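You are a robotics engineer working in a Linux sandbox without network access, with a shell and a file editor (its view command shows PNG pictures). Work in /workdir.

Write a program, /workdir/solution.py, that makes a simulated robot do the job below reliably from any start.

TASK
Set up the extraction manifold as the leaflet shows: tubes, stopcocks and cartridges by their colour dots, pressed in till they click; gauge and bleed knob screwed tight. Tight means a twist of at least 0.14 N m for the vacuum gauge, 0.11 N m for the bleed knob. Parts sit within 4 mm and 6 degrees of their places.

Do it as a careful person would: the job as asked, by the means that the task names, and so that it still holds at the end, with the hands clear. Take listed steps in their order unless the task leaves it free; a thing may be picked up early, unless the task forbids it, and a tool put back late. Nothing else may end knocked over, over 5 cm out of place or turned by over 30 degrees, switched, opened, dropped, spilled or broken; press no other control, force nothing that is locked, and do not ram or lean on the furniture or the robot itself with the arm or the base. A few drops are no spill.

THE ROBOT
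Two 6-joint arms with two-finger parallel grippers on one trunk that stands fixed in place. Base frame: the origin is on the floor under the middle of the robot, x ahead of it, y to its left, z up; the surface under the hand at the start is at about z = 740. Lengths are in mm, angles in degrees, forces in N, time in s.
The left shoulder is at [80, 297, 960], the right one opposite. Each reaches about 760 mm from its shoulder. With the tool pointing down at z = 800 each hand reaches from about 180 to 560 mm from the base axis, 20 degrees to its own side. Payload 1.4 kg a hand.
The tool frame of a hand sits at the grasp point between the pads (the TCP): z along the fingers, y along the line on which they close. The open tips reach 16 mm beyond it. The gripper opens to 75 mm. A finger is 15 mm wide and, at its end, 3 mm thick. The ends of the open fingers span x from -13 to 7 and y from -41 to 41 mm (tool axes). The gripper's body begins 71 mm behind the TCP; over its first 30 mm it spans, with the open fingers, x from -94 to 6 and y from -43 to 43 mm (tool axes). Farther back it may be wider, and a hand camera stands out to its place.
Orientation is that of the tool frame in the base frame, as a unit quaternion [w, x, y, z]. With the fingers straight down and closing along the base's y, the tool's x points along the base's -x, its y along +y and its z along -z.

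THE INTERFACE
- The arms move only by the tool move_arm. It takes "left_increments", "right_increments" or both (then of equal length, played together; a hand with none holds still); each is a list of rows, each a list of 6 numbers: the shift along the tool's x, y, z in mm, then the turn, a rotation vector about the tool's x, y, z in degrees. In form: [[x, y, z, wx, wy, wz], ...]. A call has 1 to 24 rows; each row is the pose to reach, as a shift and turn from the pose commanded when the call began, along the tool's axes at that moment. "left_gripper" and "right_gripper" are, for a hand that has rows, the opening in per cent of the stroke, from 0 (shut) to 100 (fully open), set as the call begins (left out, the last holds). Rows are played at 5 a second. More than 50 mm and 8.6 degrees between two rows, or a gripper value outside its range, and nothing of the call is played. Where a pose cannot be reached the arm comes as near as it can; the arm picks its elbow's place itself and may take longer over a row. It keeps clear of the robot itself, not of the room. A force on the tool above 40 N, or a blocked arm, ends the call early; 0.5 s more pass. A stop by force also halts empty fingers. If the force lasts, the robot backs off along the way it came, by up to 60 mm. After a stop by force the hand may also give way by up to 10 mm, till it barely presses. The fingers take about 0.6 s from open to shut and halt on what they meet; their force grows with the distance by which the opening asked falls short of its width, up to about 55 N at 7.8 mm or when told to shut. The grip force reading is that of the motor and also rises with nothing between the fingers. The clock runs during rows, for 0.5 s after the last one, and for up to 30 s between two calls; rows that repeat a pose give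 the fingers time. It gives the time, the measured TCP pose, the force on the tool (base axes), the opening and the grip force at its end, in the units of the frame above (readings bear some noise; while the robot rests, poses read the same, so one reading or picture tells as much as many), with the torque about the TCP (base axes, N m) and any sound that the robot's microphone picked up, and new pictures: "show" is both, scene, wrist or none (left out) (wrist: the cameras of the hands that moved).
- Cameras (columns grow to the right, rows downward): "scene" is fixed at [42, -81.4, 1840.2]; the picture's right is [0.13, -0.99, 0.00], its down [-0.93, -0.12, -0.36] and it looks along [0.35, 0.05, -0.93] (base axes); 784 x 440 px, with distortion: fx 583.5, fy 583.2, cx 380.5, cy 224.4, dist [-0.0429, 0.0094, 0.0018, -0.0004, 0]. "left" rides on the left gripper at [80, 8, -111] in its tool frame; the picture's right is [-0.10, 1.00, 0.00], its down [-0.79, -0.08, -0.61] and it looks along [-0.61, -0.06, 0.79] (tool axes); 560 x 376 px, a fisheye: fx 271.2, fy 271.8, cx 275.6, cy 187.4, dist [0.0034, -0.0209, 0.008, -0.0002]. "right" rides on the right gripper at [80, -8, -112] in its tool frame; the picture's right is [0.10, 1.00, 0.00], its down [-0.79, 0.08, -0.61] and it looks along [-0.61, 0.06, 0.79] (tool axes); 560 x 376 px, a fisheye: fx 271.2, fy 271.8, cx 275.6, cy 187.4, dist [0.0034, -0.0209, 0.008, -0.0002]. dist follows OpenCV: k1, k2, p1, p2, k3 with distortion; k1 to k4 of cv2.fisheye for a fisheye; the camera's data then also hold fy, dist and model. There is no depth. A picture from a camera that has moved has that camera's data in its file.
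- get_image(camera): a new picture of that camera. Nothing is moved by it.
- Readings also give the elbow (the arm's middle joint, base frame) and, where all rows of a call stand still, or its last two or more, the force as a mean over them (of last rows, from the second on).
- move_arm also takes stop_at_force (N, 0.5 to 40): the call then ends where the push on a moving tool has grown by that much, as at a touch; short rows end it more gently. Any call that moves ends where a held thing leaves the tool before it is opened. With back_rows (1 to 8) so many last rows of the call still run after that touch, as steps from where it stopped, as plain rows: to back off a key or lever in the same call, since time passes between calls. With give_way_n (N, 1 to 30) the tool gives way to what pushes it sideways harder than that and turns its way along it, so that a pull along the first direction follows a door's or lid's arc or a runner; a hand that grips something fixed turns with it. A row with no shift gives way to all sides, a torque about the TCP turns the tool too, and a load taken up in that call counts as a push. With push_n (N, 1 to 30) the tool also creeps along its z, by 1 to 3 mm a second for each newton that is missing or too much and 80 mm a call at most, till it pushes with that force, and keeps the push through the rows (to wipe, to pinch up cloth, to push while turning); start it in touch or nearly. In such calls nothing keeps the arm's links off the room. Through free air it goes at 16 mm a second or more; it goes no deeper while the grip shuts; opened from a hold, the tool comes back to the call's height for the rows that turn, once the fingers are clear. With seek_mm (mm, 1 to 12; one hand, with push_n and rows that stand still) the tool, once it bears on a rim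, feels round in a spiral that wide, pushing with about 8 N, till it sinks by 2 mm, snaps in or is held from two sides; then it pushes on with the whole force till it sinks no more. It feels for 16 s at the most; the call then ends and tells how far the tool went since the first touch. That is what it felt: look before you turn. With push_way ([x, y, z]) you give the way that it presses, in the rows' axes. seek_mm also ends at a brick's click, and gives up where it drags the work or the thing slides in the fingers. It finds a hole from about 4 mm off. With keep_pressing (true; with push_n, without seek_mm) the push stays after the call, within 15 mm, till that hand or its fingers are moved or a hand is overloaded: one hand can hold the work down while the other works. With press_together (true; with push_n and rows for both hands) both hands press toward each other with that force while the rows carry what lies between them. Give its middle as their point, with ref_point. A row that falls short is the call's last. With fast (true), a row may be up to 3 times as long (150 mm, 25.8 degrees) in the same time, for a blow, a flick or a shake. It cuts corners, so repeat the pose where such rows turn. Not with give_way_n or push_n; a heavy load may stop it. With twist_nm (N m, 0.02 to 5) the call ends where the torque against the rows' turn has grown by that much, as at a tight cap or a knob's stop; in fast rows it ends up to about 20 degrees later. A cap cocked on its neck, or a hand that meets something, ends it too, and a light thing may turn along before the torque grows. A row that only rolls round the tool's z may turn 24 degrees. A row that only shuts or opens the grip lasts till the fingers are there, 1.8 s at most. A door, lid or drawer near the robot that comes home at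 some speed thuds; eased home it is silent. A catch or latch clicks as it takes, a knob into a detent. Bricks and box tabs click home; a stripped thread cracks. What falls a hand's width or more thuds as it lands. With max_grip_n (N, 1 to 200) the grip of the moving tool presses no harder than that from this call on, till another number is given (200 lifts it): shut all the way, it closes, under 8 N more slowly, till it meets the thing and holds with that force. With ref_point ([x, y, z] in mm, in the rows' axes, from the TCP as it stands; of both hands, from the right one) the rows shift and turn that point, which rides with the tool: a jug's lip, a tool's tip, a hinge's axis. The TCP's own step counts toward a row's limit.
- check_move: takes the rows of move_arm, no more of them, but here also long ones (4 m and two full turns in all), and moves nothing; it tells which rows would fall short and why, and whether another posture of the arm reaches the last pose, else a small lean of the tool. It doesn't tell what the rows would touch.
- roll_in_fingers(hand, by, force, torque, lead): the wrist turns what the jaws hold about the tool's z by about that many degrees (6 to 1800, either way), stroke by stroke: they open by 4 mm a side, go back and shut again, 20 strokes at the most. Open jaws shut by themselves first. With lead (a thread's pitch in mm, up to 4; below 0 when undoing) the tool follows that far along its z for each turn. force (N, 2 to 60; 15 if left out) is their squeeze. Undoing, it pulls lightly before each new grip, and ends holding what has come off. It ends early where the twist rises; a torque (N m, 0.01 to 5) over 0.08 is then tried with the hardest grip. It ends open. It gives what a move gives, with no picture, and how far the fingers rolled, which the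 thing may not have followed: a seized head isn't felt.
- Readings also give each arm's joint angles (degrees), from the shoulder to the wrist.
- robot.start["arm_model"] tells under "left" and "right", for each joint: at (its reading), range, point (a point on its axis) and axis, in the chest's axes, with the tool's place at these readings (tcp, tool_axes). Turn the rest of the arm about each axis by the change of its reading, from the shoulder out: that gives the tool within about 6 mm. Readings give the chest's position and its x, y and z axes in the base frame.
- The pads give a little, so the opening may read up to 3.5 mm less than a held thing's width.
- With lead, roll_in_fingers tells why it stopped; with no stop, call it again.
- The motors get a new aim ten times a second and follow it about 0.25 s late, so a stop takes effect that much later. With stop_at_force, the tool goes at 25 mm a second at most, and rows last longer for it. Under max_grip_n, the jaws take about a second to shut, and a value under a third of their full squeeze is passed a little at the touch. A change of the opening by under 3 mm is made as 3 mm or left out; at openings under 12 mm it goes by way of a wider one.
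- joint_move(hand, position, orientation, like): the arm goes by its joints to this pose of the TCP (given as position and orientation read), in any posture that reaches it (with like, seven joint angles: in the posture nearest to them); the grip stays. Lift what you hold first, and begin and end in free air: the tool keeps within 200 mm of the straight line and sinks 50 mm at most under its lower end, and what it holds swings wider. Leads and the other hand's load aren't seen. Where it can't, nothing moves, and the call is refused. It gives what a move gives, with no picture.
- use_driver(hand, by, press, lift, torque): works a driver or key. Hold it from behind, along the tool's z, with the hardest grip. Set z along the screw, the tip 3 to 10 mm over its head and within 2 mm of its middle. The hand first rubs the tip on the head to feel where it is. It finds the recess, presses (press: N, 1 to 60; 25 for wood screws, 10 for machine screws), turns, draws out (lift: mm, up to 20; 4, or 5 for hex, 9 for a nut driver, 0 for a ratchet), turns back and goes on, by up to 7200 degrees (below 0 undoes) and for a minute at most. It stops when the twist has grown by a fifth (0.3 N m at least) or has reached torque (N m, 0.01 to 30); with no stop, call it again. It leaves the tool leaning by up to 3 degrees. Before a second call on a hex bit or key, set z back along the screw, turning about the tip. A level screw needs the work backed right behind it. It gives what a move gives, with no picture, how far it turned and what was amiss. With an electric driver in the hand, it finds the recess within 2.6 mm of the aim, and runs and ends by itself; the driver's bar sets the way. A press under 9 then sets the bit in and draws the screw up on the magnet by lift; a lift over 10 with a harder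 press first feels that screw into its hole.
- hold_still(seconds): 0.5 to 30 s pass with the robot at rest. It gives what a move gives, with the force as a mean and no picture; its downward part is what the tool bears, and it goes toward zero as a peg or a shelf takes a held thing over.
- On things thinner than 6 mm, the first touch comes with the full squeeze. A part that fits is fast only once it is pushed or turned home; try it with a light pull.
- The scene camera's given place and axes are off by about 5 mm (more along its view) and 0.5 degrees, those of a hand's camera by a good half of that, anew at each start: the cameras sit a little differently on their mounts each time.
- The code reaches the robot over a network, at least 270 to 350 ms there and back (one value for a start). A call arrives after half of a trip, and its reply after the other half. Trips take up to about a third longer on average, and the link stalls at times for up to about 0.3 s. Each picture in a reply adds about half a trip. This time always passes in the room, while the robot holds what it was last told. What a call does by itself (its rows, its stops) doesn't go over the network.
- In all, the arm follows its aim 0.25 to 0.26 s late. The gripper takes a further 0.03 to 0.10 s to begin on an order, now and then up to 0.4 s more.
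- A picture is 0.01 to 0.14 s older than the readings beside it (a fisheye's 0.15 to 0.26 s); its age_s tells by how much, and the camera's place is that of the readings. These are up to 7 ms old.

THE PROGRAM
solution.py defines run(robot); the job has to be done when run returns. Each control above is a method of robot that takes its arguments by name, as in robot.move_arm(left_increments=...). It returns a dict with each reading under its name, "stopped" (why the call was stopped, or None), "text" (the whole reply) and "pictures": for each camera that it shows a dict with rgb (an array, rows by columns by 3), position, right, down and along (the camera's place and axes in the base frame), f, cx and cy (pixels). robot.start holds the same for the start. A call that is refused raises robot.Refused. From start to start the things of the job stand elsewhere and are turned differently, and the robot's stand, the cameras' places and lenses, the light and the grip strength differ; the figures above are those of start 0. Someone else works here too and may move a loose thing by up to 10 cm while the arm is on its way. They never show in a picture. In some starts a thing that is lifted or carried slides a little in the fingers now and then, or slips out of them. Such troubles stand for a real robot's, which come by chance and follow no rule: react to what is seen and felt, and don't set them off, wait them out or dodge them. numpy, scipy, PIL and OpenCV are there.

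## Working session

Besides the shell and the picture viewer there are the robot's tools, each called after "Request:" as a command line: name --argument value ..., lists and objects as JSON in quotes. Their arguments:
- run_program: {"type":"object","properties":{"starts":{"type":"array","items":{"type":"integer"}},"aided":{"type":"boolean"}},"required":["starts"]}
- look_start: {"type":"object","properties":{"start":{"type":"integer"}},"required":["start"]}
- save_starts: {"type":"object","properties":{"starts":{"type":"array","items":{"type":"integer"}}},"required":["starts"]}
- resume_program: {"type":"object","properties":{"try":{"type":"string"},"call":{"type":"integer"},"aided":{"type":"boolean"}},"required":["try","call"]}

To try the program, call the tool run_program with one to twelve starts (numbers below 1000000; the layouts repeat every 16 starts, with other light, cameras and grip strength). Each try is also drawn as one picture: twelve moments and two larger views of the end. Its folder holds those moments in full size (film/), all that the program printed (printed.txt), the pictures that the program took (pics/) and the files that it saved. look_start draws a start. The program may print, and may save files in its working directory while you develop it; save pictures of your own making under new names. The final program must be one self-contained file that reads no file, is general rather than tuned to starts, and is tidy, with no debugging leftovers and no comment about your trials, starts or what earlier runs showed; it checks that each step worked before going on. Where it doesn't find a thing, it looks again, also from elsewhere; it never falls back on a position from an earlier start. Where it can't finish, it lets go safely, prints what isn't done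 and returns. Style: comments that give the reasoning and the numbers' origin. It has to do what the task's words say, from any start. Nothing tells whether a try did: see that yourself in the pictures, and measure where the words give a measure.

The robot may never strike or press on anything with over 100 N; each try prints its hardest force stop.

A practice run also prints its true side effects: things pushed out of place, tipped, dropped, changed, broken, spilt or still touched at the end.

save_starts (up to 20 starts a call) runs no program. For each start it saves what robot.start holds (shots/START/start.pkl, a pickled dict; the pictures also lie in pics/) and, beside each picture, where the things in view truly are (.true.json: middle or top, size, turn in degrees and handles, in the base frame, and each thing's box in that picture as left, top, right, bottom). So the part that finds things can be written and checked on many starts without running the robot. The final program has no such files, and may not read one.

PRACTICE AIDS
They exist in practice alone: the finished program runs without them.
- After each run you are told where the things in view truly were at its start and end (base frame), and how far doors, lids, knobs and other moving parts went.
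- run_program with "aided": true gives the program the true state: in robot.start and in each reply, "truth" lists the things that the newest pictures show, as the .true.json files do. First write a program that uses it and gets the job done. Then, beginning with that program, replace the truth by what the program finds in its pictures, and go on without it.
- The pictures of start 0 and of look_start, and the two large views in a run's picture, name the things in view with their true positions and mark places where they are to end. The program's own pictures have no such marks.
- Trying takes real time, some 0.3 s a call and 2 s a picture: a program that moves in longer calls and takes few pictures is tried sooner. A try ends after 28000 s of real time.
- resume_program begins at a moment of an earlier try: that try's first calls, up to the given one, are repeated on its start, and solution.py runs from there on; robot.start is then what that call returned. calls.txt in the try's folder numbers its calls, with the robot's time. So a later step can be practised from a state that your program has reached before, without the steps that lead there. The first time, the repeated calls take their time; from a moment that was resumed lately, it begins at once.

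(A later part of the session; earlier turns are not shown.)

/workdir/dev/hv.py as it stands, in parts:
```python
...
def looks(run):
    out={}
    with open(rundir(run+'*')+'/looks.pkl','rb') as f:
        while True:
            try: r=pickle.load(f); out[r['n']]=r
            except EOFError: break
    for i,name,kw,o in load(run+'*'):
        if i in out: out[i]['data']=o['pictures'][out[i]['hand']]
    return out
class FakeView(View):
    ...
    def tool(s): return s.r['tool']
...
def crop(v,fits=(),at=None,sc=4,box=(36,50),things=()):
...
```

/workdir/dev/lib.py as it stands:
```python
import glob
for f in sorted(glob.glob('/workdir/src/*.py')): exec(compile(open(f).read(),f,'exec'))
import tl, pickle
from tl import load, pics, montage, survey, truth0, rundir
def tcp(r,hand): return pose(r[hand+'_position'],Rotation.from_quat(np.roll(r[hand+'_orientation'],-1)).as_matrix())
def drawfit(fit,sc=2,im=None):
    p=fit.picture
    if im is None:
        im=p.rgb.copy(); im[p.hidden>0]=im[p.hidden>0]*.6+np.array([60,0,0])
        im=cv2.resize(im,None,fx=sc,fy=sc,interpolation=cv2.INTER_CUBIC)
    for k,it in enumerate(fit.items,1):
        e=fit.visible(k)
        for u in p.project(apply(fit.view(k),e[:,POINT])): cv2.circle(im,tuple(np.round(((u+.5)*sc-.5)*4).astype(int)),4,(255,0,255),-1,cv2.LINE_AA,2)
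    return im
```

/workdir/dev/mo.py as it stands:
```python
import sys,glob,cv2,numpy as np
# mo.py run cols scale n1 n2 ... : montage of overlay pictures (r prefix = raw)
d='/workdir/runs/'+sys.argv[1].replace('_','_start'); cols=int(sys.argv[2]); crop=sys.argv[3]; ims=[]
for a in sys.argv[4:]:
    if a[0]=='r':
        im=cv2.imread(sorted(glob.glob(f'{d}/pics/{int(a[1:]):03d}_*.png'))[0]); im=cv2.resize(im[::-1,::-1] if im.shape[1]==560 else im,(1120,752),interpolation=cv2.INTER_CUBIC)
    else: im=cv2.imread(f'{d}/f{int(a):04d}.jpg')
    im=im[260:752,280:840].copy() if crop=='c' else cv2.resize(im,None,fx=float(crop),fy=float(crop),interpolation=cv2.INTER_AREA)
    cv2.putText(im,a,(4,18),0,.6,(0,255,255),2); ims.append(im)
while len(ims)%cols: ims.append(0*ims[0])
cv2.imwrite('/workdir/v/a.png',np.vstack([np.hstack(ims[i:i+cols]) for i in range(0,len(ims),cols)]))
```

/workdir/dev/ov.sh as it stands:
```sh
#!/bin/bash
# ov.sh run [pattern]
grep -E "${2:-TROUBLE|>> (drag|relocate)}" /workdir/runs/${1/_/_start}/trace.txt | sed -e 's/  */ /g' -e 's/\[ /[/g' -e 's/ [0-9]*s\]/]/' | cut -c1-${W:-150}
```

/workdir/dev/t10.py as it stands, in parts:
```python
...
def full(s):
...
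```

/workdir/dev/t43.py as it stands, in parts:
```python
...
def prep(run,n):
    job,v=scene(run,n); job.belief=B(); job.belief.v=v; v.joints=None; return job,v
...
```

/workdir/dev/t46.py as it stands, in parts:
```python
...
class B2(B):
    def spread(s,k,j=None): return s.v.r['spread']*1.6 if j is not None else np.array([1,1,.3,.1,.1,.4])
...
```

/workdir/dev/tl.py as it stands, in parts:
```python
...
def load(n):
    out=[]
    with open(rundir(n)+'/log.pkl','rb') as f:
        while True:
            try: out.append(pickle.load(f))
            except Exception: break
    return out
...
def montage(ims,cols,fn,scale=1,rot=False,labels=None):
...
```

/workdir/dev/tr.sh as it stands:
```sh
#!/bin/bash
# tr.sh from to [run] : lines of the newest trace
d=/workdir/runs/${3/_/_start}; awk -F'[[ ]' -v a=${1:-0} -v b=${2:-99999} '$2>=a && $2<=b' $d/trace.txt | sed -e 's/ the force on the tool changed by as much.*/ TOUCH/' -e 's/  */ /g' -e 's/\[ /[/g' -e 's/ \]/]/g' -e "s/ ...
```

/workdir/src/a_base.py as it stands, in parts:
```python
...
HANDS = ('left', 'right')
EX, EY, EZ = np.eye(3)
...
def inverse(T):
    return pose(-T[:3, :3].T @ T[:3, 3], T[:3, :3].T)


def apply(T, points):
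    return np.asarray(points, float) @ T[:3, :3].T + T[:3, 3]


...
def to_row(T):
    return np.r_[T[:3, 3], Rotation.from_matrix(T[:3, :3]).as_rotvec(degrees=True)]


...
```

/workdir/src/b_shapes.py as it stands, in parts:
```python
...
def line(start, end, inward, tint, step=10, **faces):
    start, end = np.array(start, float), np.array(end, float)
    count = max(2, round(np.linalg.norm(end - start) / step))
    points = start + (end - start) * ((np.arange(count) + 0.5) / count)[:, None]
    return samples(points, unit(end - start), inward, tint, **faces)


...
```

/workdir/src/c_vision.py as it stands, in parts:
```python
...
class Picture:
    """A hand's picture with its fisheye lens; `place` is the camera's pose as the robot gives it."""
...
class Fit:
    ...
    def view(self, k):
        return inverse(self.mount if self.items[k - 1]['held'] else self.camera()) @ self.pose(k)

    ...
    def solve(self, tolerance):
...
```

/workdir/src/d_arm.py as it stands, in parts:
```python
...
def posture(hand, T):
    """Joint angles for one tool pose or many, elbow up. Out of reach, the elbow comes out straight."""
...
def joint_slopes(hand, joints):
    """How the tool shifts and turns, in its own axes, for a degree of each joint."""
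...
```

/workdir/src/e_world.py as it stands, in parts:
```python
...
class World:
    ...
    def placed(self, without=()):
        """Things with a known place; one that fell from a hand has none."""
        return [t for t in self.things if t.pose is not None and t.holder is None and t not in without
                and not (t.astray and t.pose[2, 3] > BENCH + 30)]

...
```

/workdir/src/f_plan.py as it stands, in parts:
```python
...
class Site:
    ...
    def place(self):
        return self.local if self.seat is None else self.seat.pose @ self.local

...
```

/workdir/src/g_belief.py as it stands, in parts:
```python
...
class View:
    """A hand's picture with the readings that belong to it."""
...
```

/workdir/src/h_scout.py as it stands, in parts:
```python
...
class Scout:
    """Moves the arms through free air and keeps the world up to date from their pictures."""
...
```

```bash
cd /workdir/dev; grep -n "def rundir" -A3 tl.py; grep -n "def montage" -A8 tl.py; grep -n "def load" -A10 tl.py; sed -i "s/rundir(run+'\*')/rundir(run)/; s/load(run+'\*')/load(run)/" hv.py; cat > t51.py <<'E'
from t43 import *
def zoom(v,at,fits=(),sc=5,box=(26,26)):
    return crop(v,fits,apply(inverse(v.tool()),np.array(at,float)),sc,box)
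if __name__=='__main__':
  ims=[]
  for n in (54,56,119,125):
    job,v=prep('024_start46',n); ims.append(zoom(v,(625,-153,755),sc=5 if n!=119 else 2,box=(26,26) if n!=119 else (65,65)))
  montage(ims,4,'a')
E
OMP_NUM_THREADS=1 python t51.py
```

```text
4:def rundir(n):
5-    return sorted(glob.glob(f'/workdir/runs/{int(n):03d}_*'))[0]
6-def load(n):
7-    out=[]
--
36:def rundir(n):
37-    if isinstance(n,str): return sorted(glob.glob(f'/workdir/runs/{n}'))[0]
38-    return sorted(glob.glob(f'/workdir/runs/{int(n):03d}_*'))[0]
39-def survey(s): return f'00[56]_start{s}'
23:def montage(ims,cols,fn,scale=1,rot=False,labels=None):
24-    out=[]
25-    for k,im in enumerate(ims):
26-        im=np.ascontiguousarray(im[::-1,::-1] if rot else im)
27-        if im.ndim==2: im=np.dstack([im]*3)
28-        if scale!=1: im=cv2.resize(im,None,fx=scale,fy=scale,interpolation=cv2.INTER_CUBIC if scale>1 else cv2.INTER_AREA)
29-        im=im.copy()
30-        if labels: cv2.putText(im,str(labels[k]),(4,16),0,0.55,(255,255,0),2)
31-        out.append(im)
6:def load(n):
7-    out=[]
8-    with open(rundir(n)+'/log.pkl','rb') as f:
9-        while True:
10-            try: out.append(pickle.load(f))
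11-            except Exception: break
12-    return out
13-def pics(n):
14-    """list of (call, cam, pic, last readings, truth)"""
15-    res=[]; last=None
16-    for i,name,kw,o in load(n):
```

View /workdir/v/a.png

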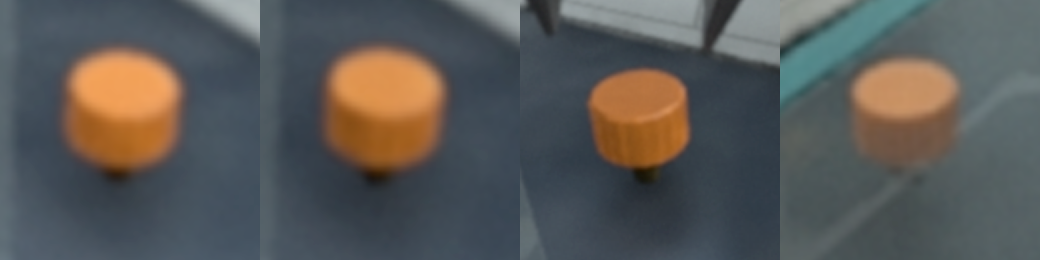

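```bash
cd /workdir/dev; for n in 34 42; do echo "== $n"; ./ov.sh 024_$n 'TROUBLE|>> (screw|reloc|put knob)'; done; W=150 ./tr.sh 0 9999 024_42 | awk '/screw knob/{c++} c==1' | grep -E 'max_grip|TROUBLE' | sed -e 's/ d \[[^]]*\]//' -e 's/ [0-9]*s\]/]/' | head -24
```

```text
== 34
[88] >> screw gauge
[134] >> relocate knob
[137] TROUBLE the knob was not seen where it had been
[139] TROUBLE the right arm falls short
[146] >> put knob@tank[32. -93.3 32. ]
[161] >> screw knob
[206] TROUBLE the knob is no longer in its hole
[207] >> relocate knob
[212] >> screw knob
[222] TROUBLE the knob is no longer in its hole
[223] >> relocate knob
[228] >> screw knob
[238] TROUBLE the knob is no longer in its hole
[619] TROUBLE the fingers missed the purple cartridge
[621] >> relocate purple cartridge
[628] TROUBLE the purple cartridge is not quite where it seemed
== 42
[78] >> screw gauge
[121] >> put knob@tank[32. -93.3 32. ]
[134] >> screw knob
[183] TROUBLE the knob is no longer in its hole
[184] >> relocate knob
[190] >> screw knob
[200] TROUBLE the knob is no longer in its hole
[201] >> relocate knob
[207] >> screw knob
[217] TROUBLE the knob is no longer in its hole
```

```bash
cd /workdir/dev; cat > st.sh <<'E'
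#!/bin/bash
# st.sh from to run : compact move lines (at, F, T, gap)
W=400 ./tr.sh $1 $2 $3 | sed -E -e 's/ [0-9]+s\]/]/' -e 's/ d \[[^]]*\] err/ e/' -e 's/max_grip_n/G/; s/stop_at_force/S/; s/open: /o/' -e 's/stopped in row [0-9]+ \([a-z]+ hand\)://' -e 's/ sp \[[^]]*\]//' | cut -c1-${W:-150}
E
chmod +x st.sh; ./st.sh 140 217 024_42 | grep -E 'G:' | awk 'NR%2==1 || NR>17'; echo; ./st.sh 165 222 024_34 | grep -E 'G:' | tail -8
```

```text
[144] r 19 e [-10. 1.5 -2.3] 2.6 at [439.3 -66.9 801.5] F [-5.3 -0.1 2.8] T [32 -13 4] gap 24.8 {G: 26, o0.0}
[148] r 19 e [-9.1 0.7 -2.3] 2.2 at [440.2 -67.7 800.6] F [-2.5 0.3 0.8] T [12 -1 3] gap 25.2 {G: 26, o0.0}
[154] r 19 e [-9.1 0.4 -2.7] 2.4 at [440.1 -67.9 800.3] F [-4. -1.7 1.8] T [14 -9 2] gap 24.8 {G: 26, o0.0}
[158] r 19 e [-9.2 0. -2.6] 2.4 at [440. -68.4 799.6] F [-5.1 -2.5 0.3] T [11 -23 -1] gap 25.2 {G: 26, o0.0}
[162] r 19 e [-9.5 0.7 -3.4] 1.9 at [439.7 -67.7 798.] F [-3.8 -2.7 -0.8] T [19 -14 4] gap 24.8 {G: 26, o0.0}
[166] r 19 e [-9.1 0.3 -2.8] 2.5 at [440.1 -68.1 797.9] F [-4.8 -1.3 -0.1] T [20 -18 2] gap 24.8 {G: 26, o0.0}
[170] r 19 e [-10.1 1.6 -3.4] 2.8 at [439.1 -66.8 796.6] F [-6.1 -1.4 0.6] T [26 -21 3] gap 25.2 {G: 26, o0.0}
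[174] r 19 e [-9.4 1.1 -3.5] 2.6 at [439.8 -67.3 795.7] F [-6.5 -1.4 -1.] T [51 -37 4] gap 25.2 {G: 26, o0.0}
[178] r 19 e [-7.5 -1.5 -3.4] 2.8 at [441.5 -70. 795.2] F [-4.2 -2.8 0.9] T [34 -12 33] gap 25.2 {G: 26, o0.0}
[180] r 19 e [-3.9 -5.2 -2.] 2.1 at [445.1 -73.8 796.5] F [1.1 1. 1.] T [-3 10 1] gap 23.4 {G: 26, o0.0}
[182] r 19 e [2.9 -5. 5.1] 23.7 at [452.6 -76. 801.3] F [-0.2 0.3 -0.6] T [0 -3 -1] gap 0.0 {G: 28.6, o0.0}  the held thing left the tool; the command
[199] r 19 e [-1.6 0.6 6.6] 61.1 at [452.4 -73. 806.7] F [1.6 -0.1 1.7] T [-1 -6 -1] gap 0.0 {G: 26, o0.0}  the held thing left the tool; the commande
[216] r 19 e [-0.4 -0. 5.8] 49.6 at [451.9 -72.8 806.1] F [1. -1.4 0.1] T [-1 -3 -2] gap 0.0 {G: 26, o0.0}  the held thing left the tool; the commande

[193] r 19 e [-1.8 6.6 -0.7] 1.5 at [376.3 -116.8 799.] F [-1.4 0.3 2.4] T [4 1 5] gap 25.0 {G: 26, o0.0}
[195] r 19 e [-1.8 6.2 -1.5] 1.8 at [376.3 -117.2 797.8] F [-2.3 3.1 5.4] T [-10 26 3] gap 25.0 {G: 26, o0.0}
[197] r 19 e [-1.9 6.7 -0.8] 2.0 at [376.2 -116.7 798.2] F [0.9 4.6 2.3] T [-8 24 2] gap 24.6 {G: 26, o0.0}
[199] r 19 e [-2.2 7.2 -1.9] 2.3 at [375.9 -116.1 796.7] F [-0.9 1.5 -0.4] T [-4 22 4] gap 25.0 {G: 26, o0.0}
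[201] r 19 e [-2.1 6.8 -0.9] 2.4 at [376. -116.6 797.5] F [-1.7 2.2 0.8] T [2 0 23] gap 24.6 {G: 26, o0.0}
[203] r 19 e [0. 4.2 -0.3] 1.6 at [378.2 -119.3 797.9] F [-1.5 3. 2.1] T [-1 2 26] gap 24.6 {G: 26, o0.0}
[205] r 19 e [9. -4.3 5.1] 3.8 at [387.1 -128.3 803.2] F [-0.3 -1.1 0.4] T [-1 -5 4] gap 0.0 {G: 26, o0.0}  the held thing left the tool; the commande
[221] r 19 e [7.2 1.3 -1.4] 34.4 at [382.2 -123.9 807.6] F [1.8 0.7 1.8] T [1 1 -3] gap 0.6 {G: 26, o0.0}  the held thing left the tool; the commanded
```

```bash
cd /workdir/dev; W=170 ./st.sh 121 147 024_42; W=170 ./st.sh 182 199 024_42; ls ../runs/024_start42/f01[2-9]*.jpg | xargs -n1 basename | tr '\n' ' '
```

```text
[121] l 4 e [-1. 0.8 -3.1] 0.1 at [342.8 -91.2 796.6] F [0.1 0.5 -0.6] T [-2 -1 0] gap 24.5 
[121] >> put knob@tank[32. -93.3 32.]
[122] l 5 e [-0.7 0.1 -0.6] 0.5 at [368.7 -69.7 810.9] F [0.5 -0.8 -1.3] T [-5 -4 -2] gap 24.5 
[123] l 6 e [0.8 -0.3 0.5] 0.2 at [450.2 -70.1 832.6] F [-2.4 0.6 -0.7] T [-1 -1 -1] gap 24.5 
[124] look l d [0.3 -1.2 -0.4 0. 0. -0.] rack:114/81 tank:64/91 lid:42/63 stand:78/100 leaflet:41/100 HELD [-0.3 -0.1 -0.1 0. 0.3 -0.] 25 0.74
[125] l 6 e [-0.6 0. 1.7] 0.2 at [449. -69.8 815.9] F [0.6 -0.1 0.3] T [-3 -2 -3] gap 24.5 
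[126] look l d [0.1 0.2 0. -0. -0. -0.] rack:67/75 tank:42/95 lid:37/76 stand:77/99 leaflet:35/100 HELD [-0.3 -0.1 -0.1 0. 0.9 -0.] 30 0.88
[127] l 5 e [2.1 -1.7 -2.] 0.9 at [451.6 -71.5 805.9] F [0.8 -2.2 -0.8] T [-1 0 5] gap 24.5 {S: 8}
[128] l 2 e [-1.6 1.4 -0.2] 0.6 at [448.1 -68.4 804.8] F [-0.1 0.1 -0.7] T [1 1 3] gap 24.1 {S: 8}
[128] offset [-1.7 1.5 2.6]
[129] l 2 e [-0.1 -0.4 1.2] 0.4 at [449.5 -70.3 805.7] F [0.8 -0.2 -0.7] T [1 4 0] gap 24.1 {S: 8}
[129] offset [-0.1 -0.3 3.5]
[130] l 4 e [-0.7 -0.2 4.8] 0.2 at [448.8 -70. 802.9] F [0.9 0.1 0.7] T [1 2 4] gap 24.5 {S: 6}  TOUCH
[130] offset [-0.9 -0.2 0.8]
[131] l 7 e [5.7 -3.4 4.] 1.8 at [449.2 -68.5 801.9] F [-1.8 0. 0.6] T [12 -36 3] gap 24.5 
[132] l 2 e [0.6 1. 0.7] 0.3 at [449.5 -68.9 802.8] F [1. -1.6 1.8] T [34 -8 1] gap 24.1 
[132] offset [-0.1 0.7 0.7]
[132] >> release off [-0.1 0.7 0.7] tilt 0.4
[133] l 1 e [1.1 -0.1 0.4] 0.2 at [450. -70.1 802.4] F [-0.6 0.8 0.] T [-1 2 1] gap 42.3 {o42.0}
[134] l 4 e [-0.9 1.3 -3.2] 0.1 at [449.1 -68.7 829.2] F [0.3 -0.4 -0.1] T [-4 -1 3] gap 42.3 
[134] CHECKPOINT screw knob
[134] >> screw knob
[135] l 6 e [0.7 1. -1.8] 0.4 at [419.4 -38.7 897.5] F [0.7 -1.5 -0.2] T [-2 0 -1] gap 42.3 
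[136] l 23 e [-3.7 0.7 -1.8] 0.8 at [399.8 464.7 958.4] F [-1.6 -1. -1.] T [2 -1 -2] gap 42.3 
[137] l 12 e [-3.3 -0. -2.2] 0.3 at [272.6 557.7 974.5] F [0.7 -1.1 -0.4] T [0 1 3] gap 42.3 
[138] r 23 e [1.1 -0.2 -0.3] 0.3 at [404.5 -152.6 954.3] F [0.2 -0.8 0.2] T [1 3 0] gap 74.9 
[139] r 5 e [-0.9 -0.5 -0.8] 0.2 at [388.1 -114.5 953.7] F [0.1 -0.4 -0.5] T [3 1 -3] gap 74.9 
[140] r 8 e [-1.2 -0.6 -0.8] 0.2 at [450.5 -79.1 833.7] F [0. -0.6 0.2] T [0 -1 1] gap 32.5 {o32.0}
[141] look r d [2.3 -5.3 -3. -0.2 -0.6 -0.3] tank:44/90 tray:209/76 leaflet:41/91
[142] r 3 e [1. 0.7 0.4] 0.3 at [452.1 -78.2 822.9] F [-1.2 -0.9 0.2] T [2 3 0] gap 32.5 
[143] r 5 e [-0. -0.3 1.] 0.2 at [451.1 -79.2 805.5] F [0.1 -0.2 0.9] T [-4 1 0] gap 32.5 {S: 6}
[144] r 19 e [-10. 1.5 -2.3] 2.6 at [439.3 -66.9 801.5] F [-5.3 -0.1 2.8] T [32 -13 4] gap 24.8 {G: 26, o0.0}
[145] r 19 e [0.7 -0.5 0.4] 0.7 at [451.6 -79.6 804.3] F [-1.4 -0.9 -1.5] T [-4 0 -5] gap 31.8 {o32.0}
[146] r 19 e [-9.7 1.3 -2.7] 2.5 at [439.6 -67. 800.6] F [-7. -2.5 1.3] T [46 -41 2] gap 25.2 {G: 26, o0.0}
[147] r 19 e [-0.4 0.3 0.3] 0.4 at [450.6 -78.8 803.8] F [0.3 0. 1.] T [0 1 -3] gap 32.2 {o32.0}
[182] r 19 e [2.9 -5. 5.1] 23.7 at [452.6 -76. 801.3] F [-0.2 0.3 -0.6] T [0 -3 -1] gap 0.0 {G: 28.6, o0.0}  the held thing left the tool; the commanded pose is now the m
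[183] r 1 e [0.1 1. 0.2] 0.5 at [452.7 -75. 801.4] F [-0.7 -0.4 0.4] T [-2 -2 -2] gap 31.8 {o32.0}
[183] TROUBLE the knob is no longer in its hole
[183] CHECKPOINT fit_valve knob
[184] r 5 e [-1.8 0.1 -1.5] 0.6 at [450.9 -74.9 832.3] F [-0.8 -0.2 -0.9] T [0 0 -1] gap 31.8 
[184] >> relocate knob
[185] r 5 e [-0.7 -0.3 -1.4] 0.1 at [450.1 -75.2 900.9] F [-0.1 -0.3 -1.2] T [1 -1 2] gap 31.8 
[186] r 23 e [-0.1 0.1 -0.1] 0.2 at [307.3 -538.5 971.1] F [0.1 -0.3 0.3] T [1 0 4] gap 31.8 
[187] r 5 e [0.5 -0.1 -1.] 0.1 at [276.4 -557.5 975.7] F [0.5 -0.6 -0.4] T [-2 1 -2] gap 31.8 
[188] l 23 e [-0.8 -0.5 1.8] 0.3 at [506.3 206. 937.8] F [-2.1 0.7 -1.5] T [4 -4 1] gap 74.9 {o75.0}
[189] l 15 e [-0.4 1.4 0.3] 0.4 at [427.6 -48.3 895.] F [-1.8 0.8 0.1] T [1 -1 -3] gap 74.9 {o75.0}
[190] look l d [-1. 3.2 2.2 -0.2 -0. -0.2] tank:143/95 lid:115/90 stand:78/100 rack:44/100 leaflet:49/84
[190] CHECKPOINT screw knob
[190] >> screw knob
[191] l 23 e [-1.8 1.2 -0.2] 0.5 at [428.5 442. 964.6] F [1.2 0.1 -0.1] T [3 -7 -1] gap 74.9 
[192] l 14 e [-1.2 -1.2 -0.4] 0.2 at [274.8 556.2 976.3] F [0.1 1.2 0.4] T [-2 1 -3] gap 74.9 
[193] r 23 e [-0.9 -1.1 1.3] 0.2 at [463.6 -125.5 910.9] F [-1. -0.4 0.2] T [0 -1 3] gap 31.8 
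[194] r 5 e [-0.6 -1.3 1.4] 0.2 at [450.5 -80.1 905.9] F [-1.1 -0.7 -0.4] T [-5 -2 0] gap 31.8 
[195] r 5 e [-1.4 -0.4 -0.7] 0.2 at [449.6 -79.2 833.8] F [-0.2 -0.6 0.9] T [-1 4 1] gap 31.8 {o32.0}
[196] look r d [0.4 -1.1 -0.5 0.1 -0. 0.1] tank:40/80 tray:184/71 leaflet:40/91
[197] r 2 e [0.4 0.6 2.] 0.3 at [451.6 -78.1 824.6] F [-0.2 -0.6 -0.1] T [-1 0 2] gap 31.8 
[198] r 6 e [0.1 0.3 -0.4] 0.5 at [451.1 -78.5 804.] F [-1.1 -0.7 -0.2] T [-2 -1 -1] gap 31.8 {S: 6}
[199] r 19 e [-1.6 0.6 6.6] 61.1 at [452.4 -73. 806.7] F [1.6 -0.1 1.7] T [-1 -6 -1] gap 0.0 {G: 26, o0.0}  the held thing left the tool; the commanded pose is now the me
f0124.jpg f0126.jpg f0141.jpg f0190.jpg f0196.jpg 
```

```bash
cd /workdir/dev; W=170 ./st.sh 134 175 024_34 | grep -E 'look|TROUB|>>|139\]|138\]' ; ls ../runs/024_start34/f01[3-9]*.jpg | xargs -n1 basename | tr '\n' ' '; python mo.py 024_42 1 0.7 141; cp ../v/a.png ../v/b.png; python mo.py 024_34 1 0.7 $(./st.sh 161 175 024_34 | grep look | head -1 | grep -oE '[0-9]+' | head -1); python -c "
import cv2,numpy as np
cv2.imwrite('/workdir/v/a.png',np.hstack([cv2.imread('/workdir/v/b.png'),cv2.imread('/workdir/v/a.png')]))"
```

```text
[134] look r d [-3.7 1.2 0.8 -0.4 -0.1 0.7] tank:35/97 stand:67/100 leaflet:26/100
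[134] >> relocate knob
[134] >> inspect knob [204.5 -372.9] missed 0
[137] look r d [-0.8 0.3 0.8 -0. -0.1 0.] lid:192/97 rack:100/87 stand:41/100
[137] look r d [0. 0. 0. -0. -0. 0.] lid:192/97 rack:101/87 stand:41/100 knob:40/95
[137] TROUBLE the knob was not seen where it had been
[137] >> seize knob@bench[215.6 -295.3 753.] right lean60 tilt-10 h22
[138] r 4 e [1.4 0.3 -1.] 0.2 at [206.3 -374. 944.5] F [-0.4 0.8 -0.8] T [1 2 0] gap 75.0 
[139] TROUBLE the right arm falls short
[139] >> seize knob@bench[215.6 -295.3 753.] right lean60 tilt-10 h22
[141] look r d [-1.2 1.1 -0.5 -0.1 -0.1 -0.2] rack:48/79 stand:72/99 knob:33/87
[143] look r d [0.4 0.2 0.2 0.1 0. -0.] rack:37/90 stand:70/96 knob:29/85
[146] >> put knob@tank[32. -93.3 32.]
[150] look r d [-1.2 -3.3 -0.3 -1.8 -0.5 -0.7] tray:284/63 tank:43/75 leaflet:54/92 HELD [0.2 -0.3 -0.8 -10.1 -1.3 -0.] 22 0.67
[152] look r d [-0.2 -1.3 0. -0.1 0.3 -0.2] tray:278/62 tank:44/77 leaflet:54/89 HELD [0. -0.2 -0.8 -9.8 -0.6 -0.] 21 0.64
[154] look r d [-0.5 -1.8 0.1 0.1 -0.1 0.] tray:284/66 tank:23/79 HELD [0.2 -0.1 -0.7 -10.5 -0. -0.] 22 0.67
[159] >> release off [-1. -2.1 0.3] tilt 0.3
[161] >> screw knob
[164] look r d [4.3 -5.3 -0.6 -0.8 0. -0.9] tank:44/86 tray:209/70 leaflet:49/94
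f0134.jpg f0137.jpg f0141.jpg f0143.jpg f0150.jpg f0152.jpg f0154.jpg f0164.jpg 
```

View /workdir/v/a.png

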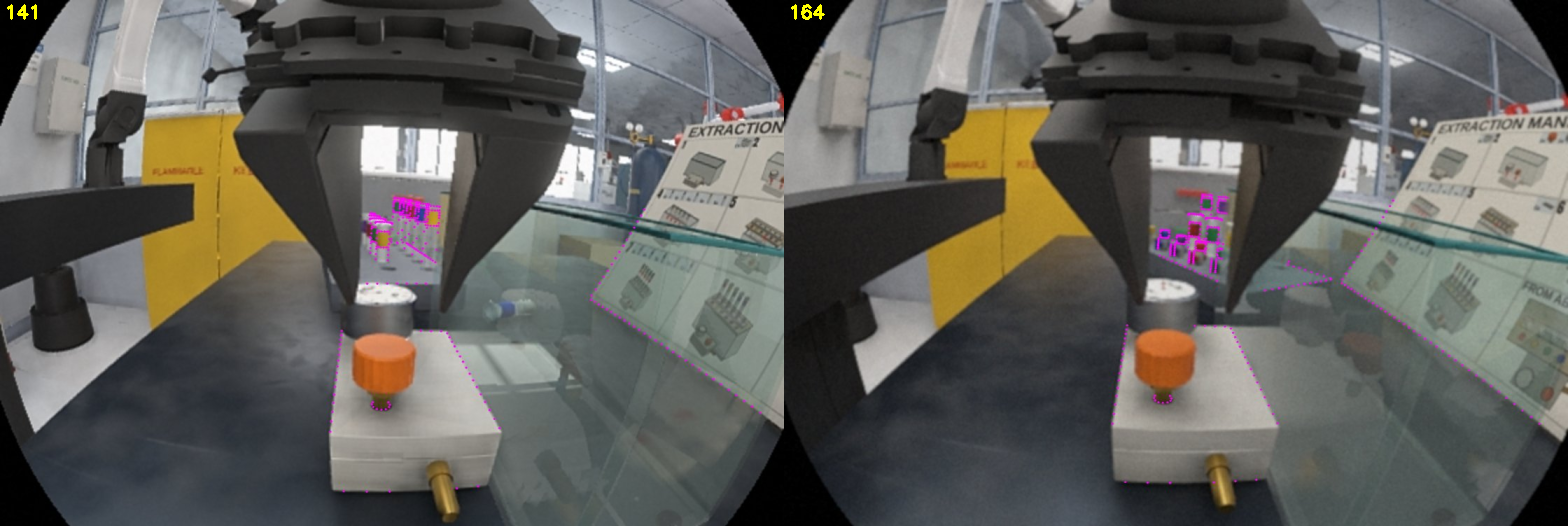

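```bash
cd /workdir/dev; ls; cat ../src/a_base.py | sed -n 1,103p
```

```text
ba0.py
ba1.pkl
ba1.py
ba2.py
bag.py
bodyrows.pkl
cams4.pkl
dry.py
e1.py
e2.py
ed.py
ex1.py
ex2.py
ex3.py
ex4.py
full0.pkl
full1.pkl
full10.pkl
full11.pkl
full12.pkl
full13.pkl
full14.pkl
full15.pkl
full2.pkl
full3.pkl
full4.pkl
full5.pkl
full6.pkl
full7.pkl
full8.pkl
full9.pkl
harness.py
hv.py
kin.py
lay.py
lay0.pkl
lay1.pkl
lay10.pkl
lay11.pkl
lay12.pkl
lay13.pkl
lay14.pkl
lay15.pkl
lay2.pkl
lay3.pkl
lay4.pkl
lay5.pkl
lay6.pkl
lay7.pkl
lay8.pkl
lay9.pkl
lib.py
logrobot.py
m1.py
m2.py
mk.sh
mo.py
o1.txt
o2.txt
obs0.pkl
obs1.pkl
ov.sh
rp.py
src_old1
st.sh
sub.py
t1.py
t10.py
t11.py
t12.py
t13.py
t14.py
t15.py
t16.py
t17.py
t18.py
t19.py
t2.py
t20.py
t21.py
t22.py
t23.py
t24.py
t25.py
t26.py
t27.py
t3.py
t30.py
t31.py
t32.py
t33.py
t34.py
t35.py
t4.py
t40.py
t41.py
t42.py
t43.py
t44.py
t45.py
t46.py
t47.py
t5.py
t50.py
t51.py
t6.py
t7.py
t8.py
t9.py
tl.py
tr.sh
x1.py
x2.py
x3.py
x4.py
x5.py
x6.py
x7.py
x8.py
x9.py
"""Sets up the extraction manifold with two arms.

Every thing has a model: edges that the cameras match, and solids that the hands keep clear of.
A hand's picture gives the true place of that hand among the things, so each grip and each
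insertion is aimed from a picture taken just before it. Lengths are in mm, angles in degrees.
"""
import contextlib
import functools
import itertools
from types import SimpleNamespace

import cv2
import numpy as np
from scipy.ndimage import maximum_filter, minimum_filter
from scipy.optimize import linear_sum_assignment
from scipy.sparse.csgraph import dijkstra
from scipy.spatial.transform import Rotation

BENCH = 740.0
HANDS = ('left', 'right')
EX, EY, EZ = np.eye(3)


class Trouble(Exception):
    """A step that did not work out."""


class Impasse(Trouble):
    """A step that will not work out by trying it again at once."""


# ---------------------------------------------------------------- poses

def turn(axis, angle):
    """Rotation matrix about the axis 0, 1 or 2. This and the next two also work on arrays."""
    c, s = np.cos(np.radians(angle)), np.sin(np.radians(angle))
    i, j = (axis + 1) % 3, (axis + 2) % 3
    matrix = np.zeros(np.shape(angle) + (3, 3))
    matrix[..., axis, axis] = 1
    matrix[..., i, i] = matrix[..., j, j] = c
    matrix[..., i, j], matrix[..., j, i] = -s, s
    return matrix


def pose(place=(0, 0, 0), axes=np.eye(3)):
    matrix = np.zeros((np.shape(place)[:-1] or axes.shape[:-2]) + (4, 4))
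    matrix[..., :3, :3], matrix[..., :3, 3], matrix[..., 3, 3] = axes, place, 1
    return matrix


def spun(axis, angle, place=(0, 0, 0)):
    return pose(place, turn(axis, angle))


def inverse(T):
    return pose(-T[:3, :3].T @ T[:3, 3], T[:3, :3].T)


def apply(T, points):
    return np.asarray(points, float) @ T[:3, :3].T + T[:3, 3]


def from_row(row):
    """Pose of a shift and a rotation vector, as in a row of move_arm."""
    return pose(row[:3], Rotation.from_rotvec(row[3:], degrees=True).as_matrix())


def to_row(T):
    return np.r_[T[:3, 3], Rotation.from_matrix(T[:3, :3]).as_rotvec(degrees=True)]


def nudged(T, row):
    """A pose shifted, and turned about its own origin, by a row in the base's axes."""
    return pose(T[:3, 3] + row[:3], from_row(row)[:3, :3] @ T[:3, :3])


def apart(A, B):
    """Distance and angle between two poses."""
    row = to_row(inverse(A) @ B)
    return np.linalg.norm(row[:3]), np.linalg.norm(row[3:])


def unit(v):
    return v / (np.linalg.norm(v, axis=-1, keepdims=True) + 1e-12)


def heading(v):
    return np.degrees(np.arctan2(v[1], v[0]))


def angle_between(a, b):
    return np.degrees(np.arccos(np.clip(unit(a) @ unit(b), -1, 1)))


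def raised(T, height):
    return pose((0, 0, height)) @ T


def tool_pose(place, azimuth, lean):
    """Fingers down, closing level, their tips swung forward by lean toward the azimuth."""
    return pose(place, turn(2, azimuth) @ turn(1, 180 - lean))
```

```bash
cd /workdir/dev; cat > t52.py <<'E'
# dataset of arm errors from the looks of finished runs
from hv import *
import hv
out=[]
for run in sorted(glob.glob('/workdir/runs/024_*')):
    run=run.split('/')[-1]; L=looks(run); log=load(run); st=log[0][3]
    gm={}
    for h in HANDS:
        d=dict(st['pictures'][h]); d['rgb']=np.zeros((8,8,3),np.uint8); gm[h]=inverse(tcp(st,h))@Picture(d).place
    last={}; J={}
    for i,name,kw,o in log:
        if isinstance(o,dict) and 'left_joint angles' in o: last={h:np.delete(o[h+'_joint angles'],2) for h in HANDS}
        J[i]=last
    for n,r in L.items():
        d=dict(r['data']); d['rgb']=np.zeros((8,8,3),np.uint8); read=Picture(d).place@inverse(gm[r['hand']])
        out.append(dict(run=run,n=n,hand=r['hand'],read=read,tool=r['tool'],before=r['before'],q=posture(r['hand'],read),J=J[n][r['hand']],load=r['load'],spread=r['spread'],tank=r['things'].get('tank',[None])[0]))
    looks.cache_clear()
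pickle.dump(out,open('err.pkl','wb')); print(len(out))
E
OMP_NUM_THREADS=1 python t52.py
cat > pl.py <<'E'
import cv2,numpy as np
def panel(x,y,title,c=None,w=300,h=200,xl=None,yl=None):
    im=np.full((h,w,3),255,np.uint8); xl=xl or (x.min(),x.max()); yl=yl or (y.min(),y.max())
    X=lambda v:int(10+(v-xl[0])/(xl[1]-xl[0]+1e-9)*(w-20)); Y=lambda v:int(h-10-(v-yl[0])/(yl[1]-yl[0]+1e-9)*(h-30))
    cv2.line(im,(X(0),20),(X(0),h),(200,200,200)); cv2.line(im,(0,Y(0)),(w,Y(0)),(200,200,200))
    for k,(a,b) in enumerate(zip(x,y)): cv2.circle(im,(X(a),Y(b)),2,(0,0,0) if c is None else c[k],-1)
    cv2.putText(im,f'{title} x{xl[0]:.1f}..{xl[1]:.1f} y{yl[0]:.1f}..{yl[1]:.1f}',(3,13),0,.4,(200,0,0)); cv2.rectangle(im,(0,0),(w-1,h-1),(0,0,0)); return im
def sheet(ims,cols,fn='a'):
    while len(ims)%cols: ims.append(0*ims[0])
    cv2.imwrite(f'/workdir/v/{fn}.png',np.vstack([np.hstack(ims[i:i+cols]) for i in range(0,len(ims),cols)]))
E
cat > t53.py <<'E'
from lib import *
from pl import *
D=pickle.load(open('err.pkl','rb')); ims=[]
for run,hand in [('024_start42','right'),('024_start34','right'),('024_start5','left'),('024_start3','right'),('024_start38','left')]:
    R=[d for d in D if d['run']==run and d['hand']==hand]; E=[];G=[]
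    for d in R:
        e=to_row(inverse(d['read'])@d['tool']); S=joint_slopes(hand,d['q'])
        E.append(np.linalg.solve(S[3:,3:],e[3:]))
        f=d['read'][:3,:3].T@-EZ; G.append(np.r_[np.degrees(f),np.cross((-30,0,-100),f)]@S)
    E=np.array(E);G=np.array(G); c=[(0,0,255) if d['load'] else (0,0,0) for d in R]
    for j in range(3): ims.append(panel(G[:,3+j],E[:,j],f'{run[9:]}{hand[0]} j{j+4}',c,w=400,h=170))
sheet(ims,3)
E
OMP_NUM_THREADS=1 python t53.py
```

```text
1073
```

View /workdir/v/a.png

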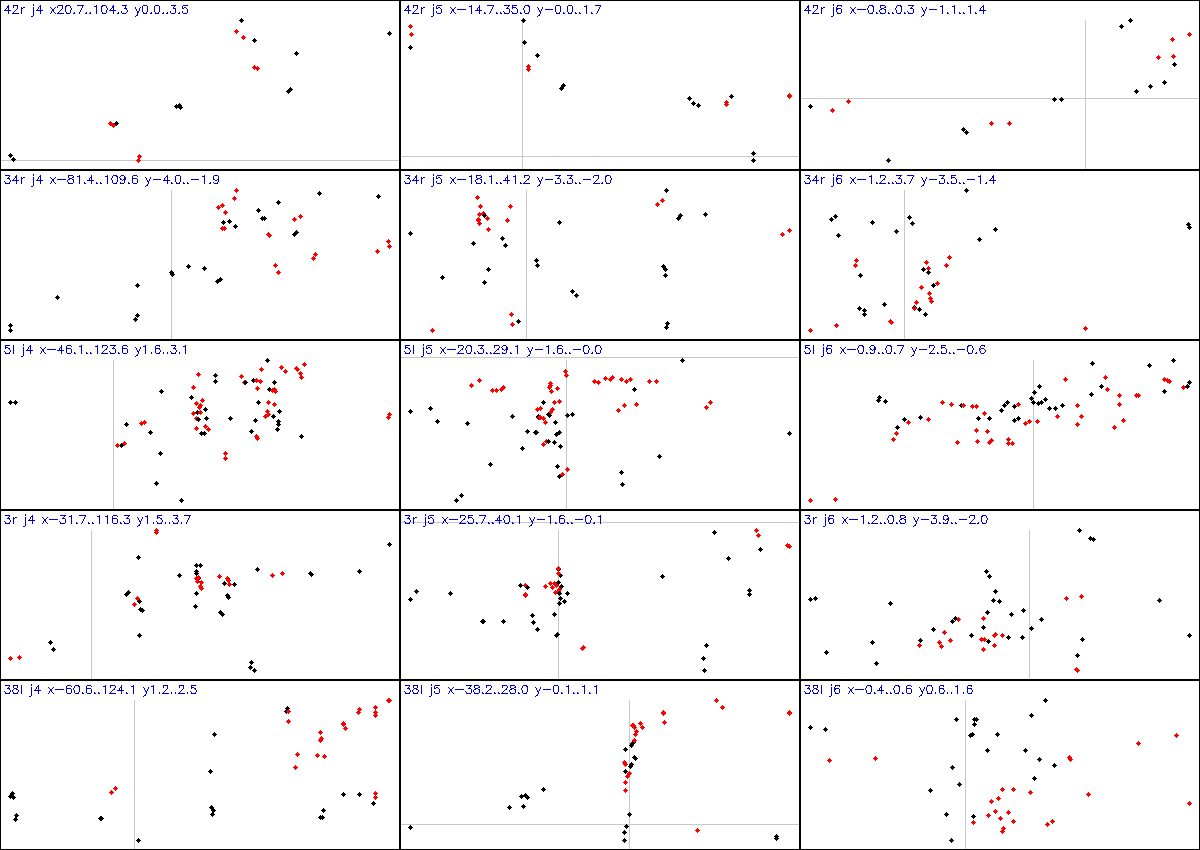

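```bash
cd /workdir/dev; cp -r ../src ../src_024; cat rp.py | head -30; cat > t54.py <<'E'
# replay a run with the source it ran with; save every picture's measurement
import sys,glob,pickle
for f in sorted(glob.glob('/workdir/src_024/*.py')): exec(compile(open(f).read(),f,'exec'))
from tl import load
class End(Exception): pass
class Fake:
    class Refused(Exception): pass
    def __init__(s,run): s.log=load(run); s.n=0; s.start=s.dec(s.log[0][3])
    def dec(s,o):
        if 'pictures' in o: o={**o,'pictures':{c:{**p,'rgb':cv2.imdecode(np.frombuffer(p['rgb'],np.uint8),1)} for c,p in o['pictures'].items()}}
        return o
    def __getattr__(s,name):
        def call(**kw):
            s.n+=1
            if s.n>=len(s.log) or s.log[s.n][1]!=name or set(kw)!=set(s.log[s.n][2]): raise End()
            o=s.log[s.n][3]
            if 'refused' in o: raise s.Refused(o['refused'])
            return s.dec(o)
        return call
_vi=View.__init__
def vi(self,*a): _vi(self,*a); self.n=R.n
View.__init__=vi
_m=Scout.match
def match(self,view,focus=()):
    P={t:(t.pose,VER.get(t,0)) for t in self.world.placed()}; before=view.tool()
    rec=dict(n=view.n,hand=view.arm.hand,before=before,mount=view.arm.mount,gap=view.gap,grasp=view.arm.grasp,load=view.load and view.load.name,read=view.read,q=view.joints)
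    fit,seen=_m(self,view,focus)
    rec.update(tool=view.tool(),hold=view.arm.hold,spread=self.belief.spread(view.arm.hand,view.joints),seen=[(t.name,VER.get(t,0)) for t in seen],things={t.name:(t.pose,t.seat and t.seat.name,t.depth) for t in self.world.placed()},stocked=self.world.stocked)
    OUT[view.n]=rec
    return fit,seen
Scout.match=match
for nm in ('accept','settle'):
    def wrap(f):
        def g(self,thing,*a): VER[thing]=VER.get(thing,0)+1; return f(self,thing,*a)
        return g
    setattr(Scout,nm,wrap(getattr(Scout,nm)))
for name in sys.argv[1:]:
    R=Fake('024_start'+name); OUT={}; VER={}
    try: run(R)
    except End: pass
    print(name,R.n,len(R.log),len(OUT),flush=True); pickle.dump(OUT,open(f'rec{name}.pkl','wb'))
E
export OMP_NUM_THREADS=1; (python t54.py 42 3 5 12 33 36 > o1.txt 2>&1 &) ; (python t54.py 34 38 39 41 43 46 > o2.txt 2>&1 &); sleep 1; ./ov.sh 024_38 'TROUBLE|>> (reloc|put.*cartridge@lid)'
```

```text
# offline: load a checkpoint and logged pictures
from lib import *
import io
class Un(pickle.Unpickler):
    def persistent_load(s,n): return None if n=='LOG' else globals()[n]
def state(run,n): return Un(open(glob.glob(f'/workdir/runs/{run}*/s{n:04d}.pkl')[0],'rb')).load()
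def views(job,run):
    out={}
    for i,c,p,r,_ in pics(run+'*'):
        if c!='scene':
            job.arms[c].gap=r[c+'_finger_gap']; out[i]=View(job.arms[c],p)
    return out
[98] >> relocate gauge
[106] TROUBLE the gauge was not seen where it had been
[389] >> relocate purple cartridge
[392] TROUBLE the purple cartridge was not seen where it had been
[444] >> relocate lid
[629] >> put purple cartridge@lid[54. 0. 62.]
[666] >> put blue cartridge@lid[18. 0. 62.]
[691] >> put green cartridge@lid[-18. 0. 62.]
[717] TROUBLE the left arm falls short
[726] >> put yellow cartridge@lid[-54. 0. 62.]
[748] TROUBLE the yellow cartridge was not heard to click
[757] >> put red cartridge@lid[-90. 0. 62.]
[793] TROUBLE the fingers missed the yellow cartridge
[799] TROUBLE the fingers missed the yellow cartridge
```

```bash
cd /workdir/dev; W=175 ./st.sh 715 748 024_38 | grep -v '^\[72[0-4]\] [lr]'; ls ../runs/024_start38/f07[2-9]*.jpg | xargs -n1 basename | tr '\n' ' '
```

```text
[715] l 17 e [8. -10.5 13.] 3.7 at [471.8 -149.5 951.5] F [-1.9 2.4 5.1] T [-4 -3 1] gap 17.0 heard: snap  the arm was blocked; the commanded pose is now the measured one
[716] l 2 e [-0.7 0.8 0.1] 0.7 at [472.6 -148.4 951.7] F [-3.4 0.8 4.1] T [-2 -1 -3] gap 17.0 
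[716] offset [-5.5 5.6 -2.]
[716] >> release off [-5.5 5.6 -2.] tilt 0.9
[717] TROUBLE the left arm falls short
[718] l 4 e [-7.4 9.2 -19.9] 0.0 at [465. -139.7 964.3] F [0.9 -1. -0.2] T [-2 -3 -3] gap 30.1 
[718] CHECKPOINT fit_on_lid yellow cartridge
[718] >> seize yellow cartridge@tray[21. -0. 4.] left lean50 tilt0 h45
[719] l 5 e [-3.4 5.8 -13.4] 0.1 at [425.8 -95.2 985.8] F [0.7 -0.2 1.6] T [1 1 1] gap 30.1 
[725] l 1 e [1.1 -0.5 -0.3] 0.3 at [460.8 109.8 791.9] F [0.6 -1. -0.4] T [3 0 -1] gap 18.2 {G: 200, o0.0}
[726] l 6 e [0.8 -1. -0.3] 0.2 at [461.6 108.8 832.6] F [0.3 0.6 -1.1] T [-4 1 -1] gap 18.2 
[726] >> put yellow cartridge@lid[-54. 0. 62.]
[727] l 6 e [-2.1 -0.4 0.8] 0.4 at [516.1 51.8 848.5] F [-1.4 0.9 1.] T [-4 -1 -2] gap 18.2 
[728] l 8 e [-0.7 -2.2 1.9] 0.2 at [630.9 106.7 849.5] F [-2.1 0.7 0.3] T [-3 1 5] gap 18.2 
[729] l 15 e [1. -0.3 -3.5] 0.1 at [482.4 -117.6 980.3] F [1.1 -0.9 -0.2] T [-3 -2 0] gap 18.2 
[730] look l d [-0.6 -0.1 -0.1 -0. 0.1 0.1] lid:183/69 stand:78/100 leaflet:17/71 HELD [0.3 -0.8 0.3 -1.9 -1. 0.1] 35 0.71
[731] l 3 e [-2.7 0.4 -1.1] 0.7 at [479.3 -117.3 972.6] F [3.2 -2.5 1.1] T [-1 4 2] gap 18.2 
[732] look l d [-0.3 -0.2 0.2 -0. 0.1 0.] lid:198/74 stand:78/100 leaflet:18/69 HELD [-0. -0.9 0.3 -2.1 -0.3 0.1] 33 0.67
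[732] offset [-3.8 1.3 18.3]
[733] l 4 e [0.9 -1. 4.9] 0.6 at [484. -120. 972.1] F [-1.1 1.4 -0.8] T [0 2 -2] gap 18.2 {S: 8}
[734] l 4 e [-0.2 1.2 -1.8] 0.1 at [482.7 -117.7 963.] F [1.3 -1.4 -0.4] T [0 2 1] gap 18.2 {S: 8}
[734] offset [-0.3 1.3 9.2]
[735] l 1 e [0.3 0.8 -0.6] 0.1 at [483.2 -118.1 963.6] F [-0.8 -0.1 -0.8] T [4 0 2] gap 18.2 {S: 8}
[735] offset [0.3 0.8 9.9]
[736] l 1 e [0.1 -1.7 3.3] 0.5 at [483.2 -120.7 967.] F [1.4 -0.4 0.4] T [-3 -3 1] gap 18.2 {S: 8}
[736] offset [0.5 -2. 13.2]
[737] l 7 e [0.8 -1.9 2.7] 0.8 at [483.8 -120.8 960.4] F [-0.3 0.6 4.9] T [8 5 1] gap 18.2 
[738] l 5 e [3.2 -4. 6.7] 1.9 at [483.6 -120.4 959.9] F [-1.6 2. 1.4] T [-2 -5 -1] gap 18.2 
[739] l 2 e [-0. -0.2 0.7] 0.3 at [483.8 -121. 960.6] F [-2.9 2.4 -0.9] T [-3 -1 -2] gap 18.2 
[739] offset [1.3 -2.6 6.8]
[740] l 13 e [5.1 -8.4 14.5] 3.2 at [482. -120.5 959.] F [-3.3 2.5 6.4] T [10 3 2] gap 18.2 
[741] l 2 e [-1.1 -2.2 0.1] 0.2 at [482.8 -123.2 959.] F [1. -0.9 -0.3] T [0 0 2] gap 18.2 
[741] offset [0.4 -4.8 5.3]
[742] l 17 e [1.8 -0.6 8.8] 1.5 at [477. -114.1 951.2] F [-0.2 2.9 8.3] T [10 3 6] gap 18.2 
[743] l 2 e [-1.1 3.3 -0.] 0.5 at [481.6 -119.8 951.3] F [-1. 1. -0.5] T [2 2 0] gap 18.2 
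[743] offset [-1.2 -1.2 -2.5]
[744] l 21 e [-8.2 3.6 -9.5] 2.9 at [465.8 -106.5 926.] F [-0.6 -1.3 0.2] T [5 0 -12] gap 17.6 
[745] l 2 e [-15.4 8. -2.6] 5.1 at [466.1 -111.7 924.1] F [-7.4 11.1 14.1] T [15 -10 2] gap 17.6 
[745] offset [-20.6 8.5 -29.5]
[745] offset [-20.6 8.5 -29.5]
[745] >> release off [-20.6 8.5 -29.5] tilt 5.9
[746] l 1 e [-1.6 0.6 1.7] 0.7 at [464.6 -111.1 925.9] F [-4.4 3.7 3.2] T [-4 -5 -3] gap 17.6 
[747] l 1 e [-7.1 0.3 2.2] 2.2 at [459.1 -111.4 926.5] F [-3.9 3.9 4.8] T [4 -4 5] gap 36.3 {o37.0}
[748] l 7 e [6.2 0.4 -2.8] 1.8 at [465.2 -110.9 973.] F [-1.8 1.2 -1.] T [0 2 -1] gap 36.6 
[748] TROUBLE the yellow cartridge was not heard to click
[748] CHECKPOINT fit_on_lid red cartridge
f0721.jpg f0730.jpg f0732.jpg f0752.jpg f0760.jpg f0762.jpg f0771.jpg f0789.jpg f0795.jpg 
```

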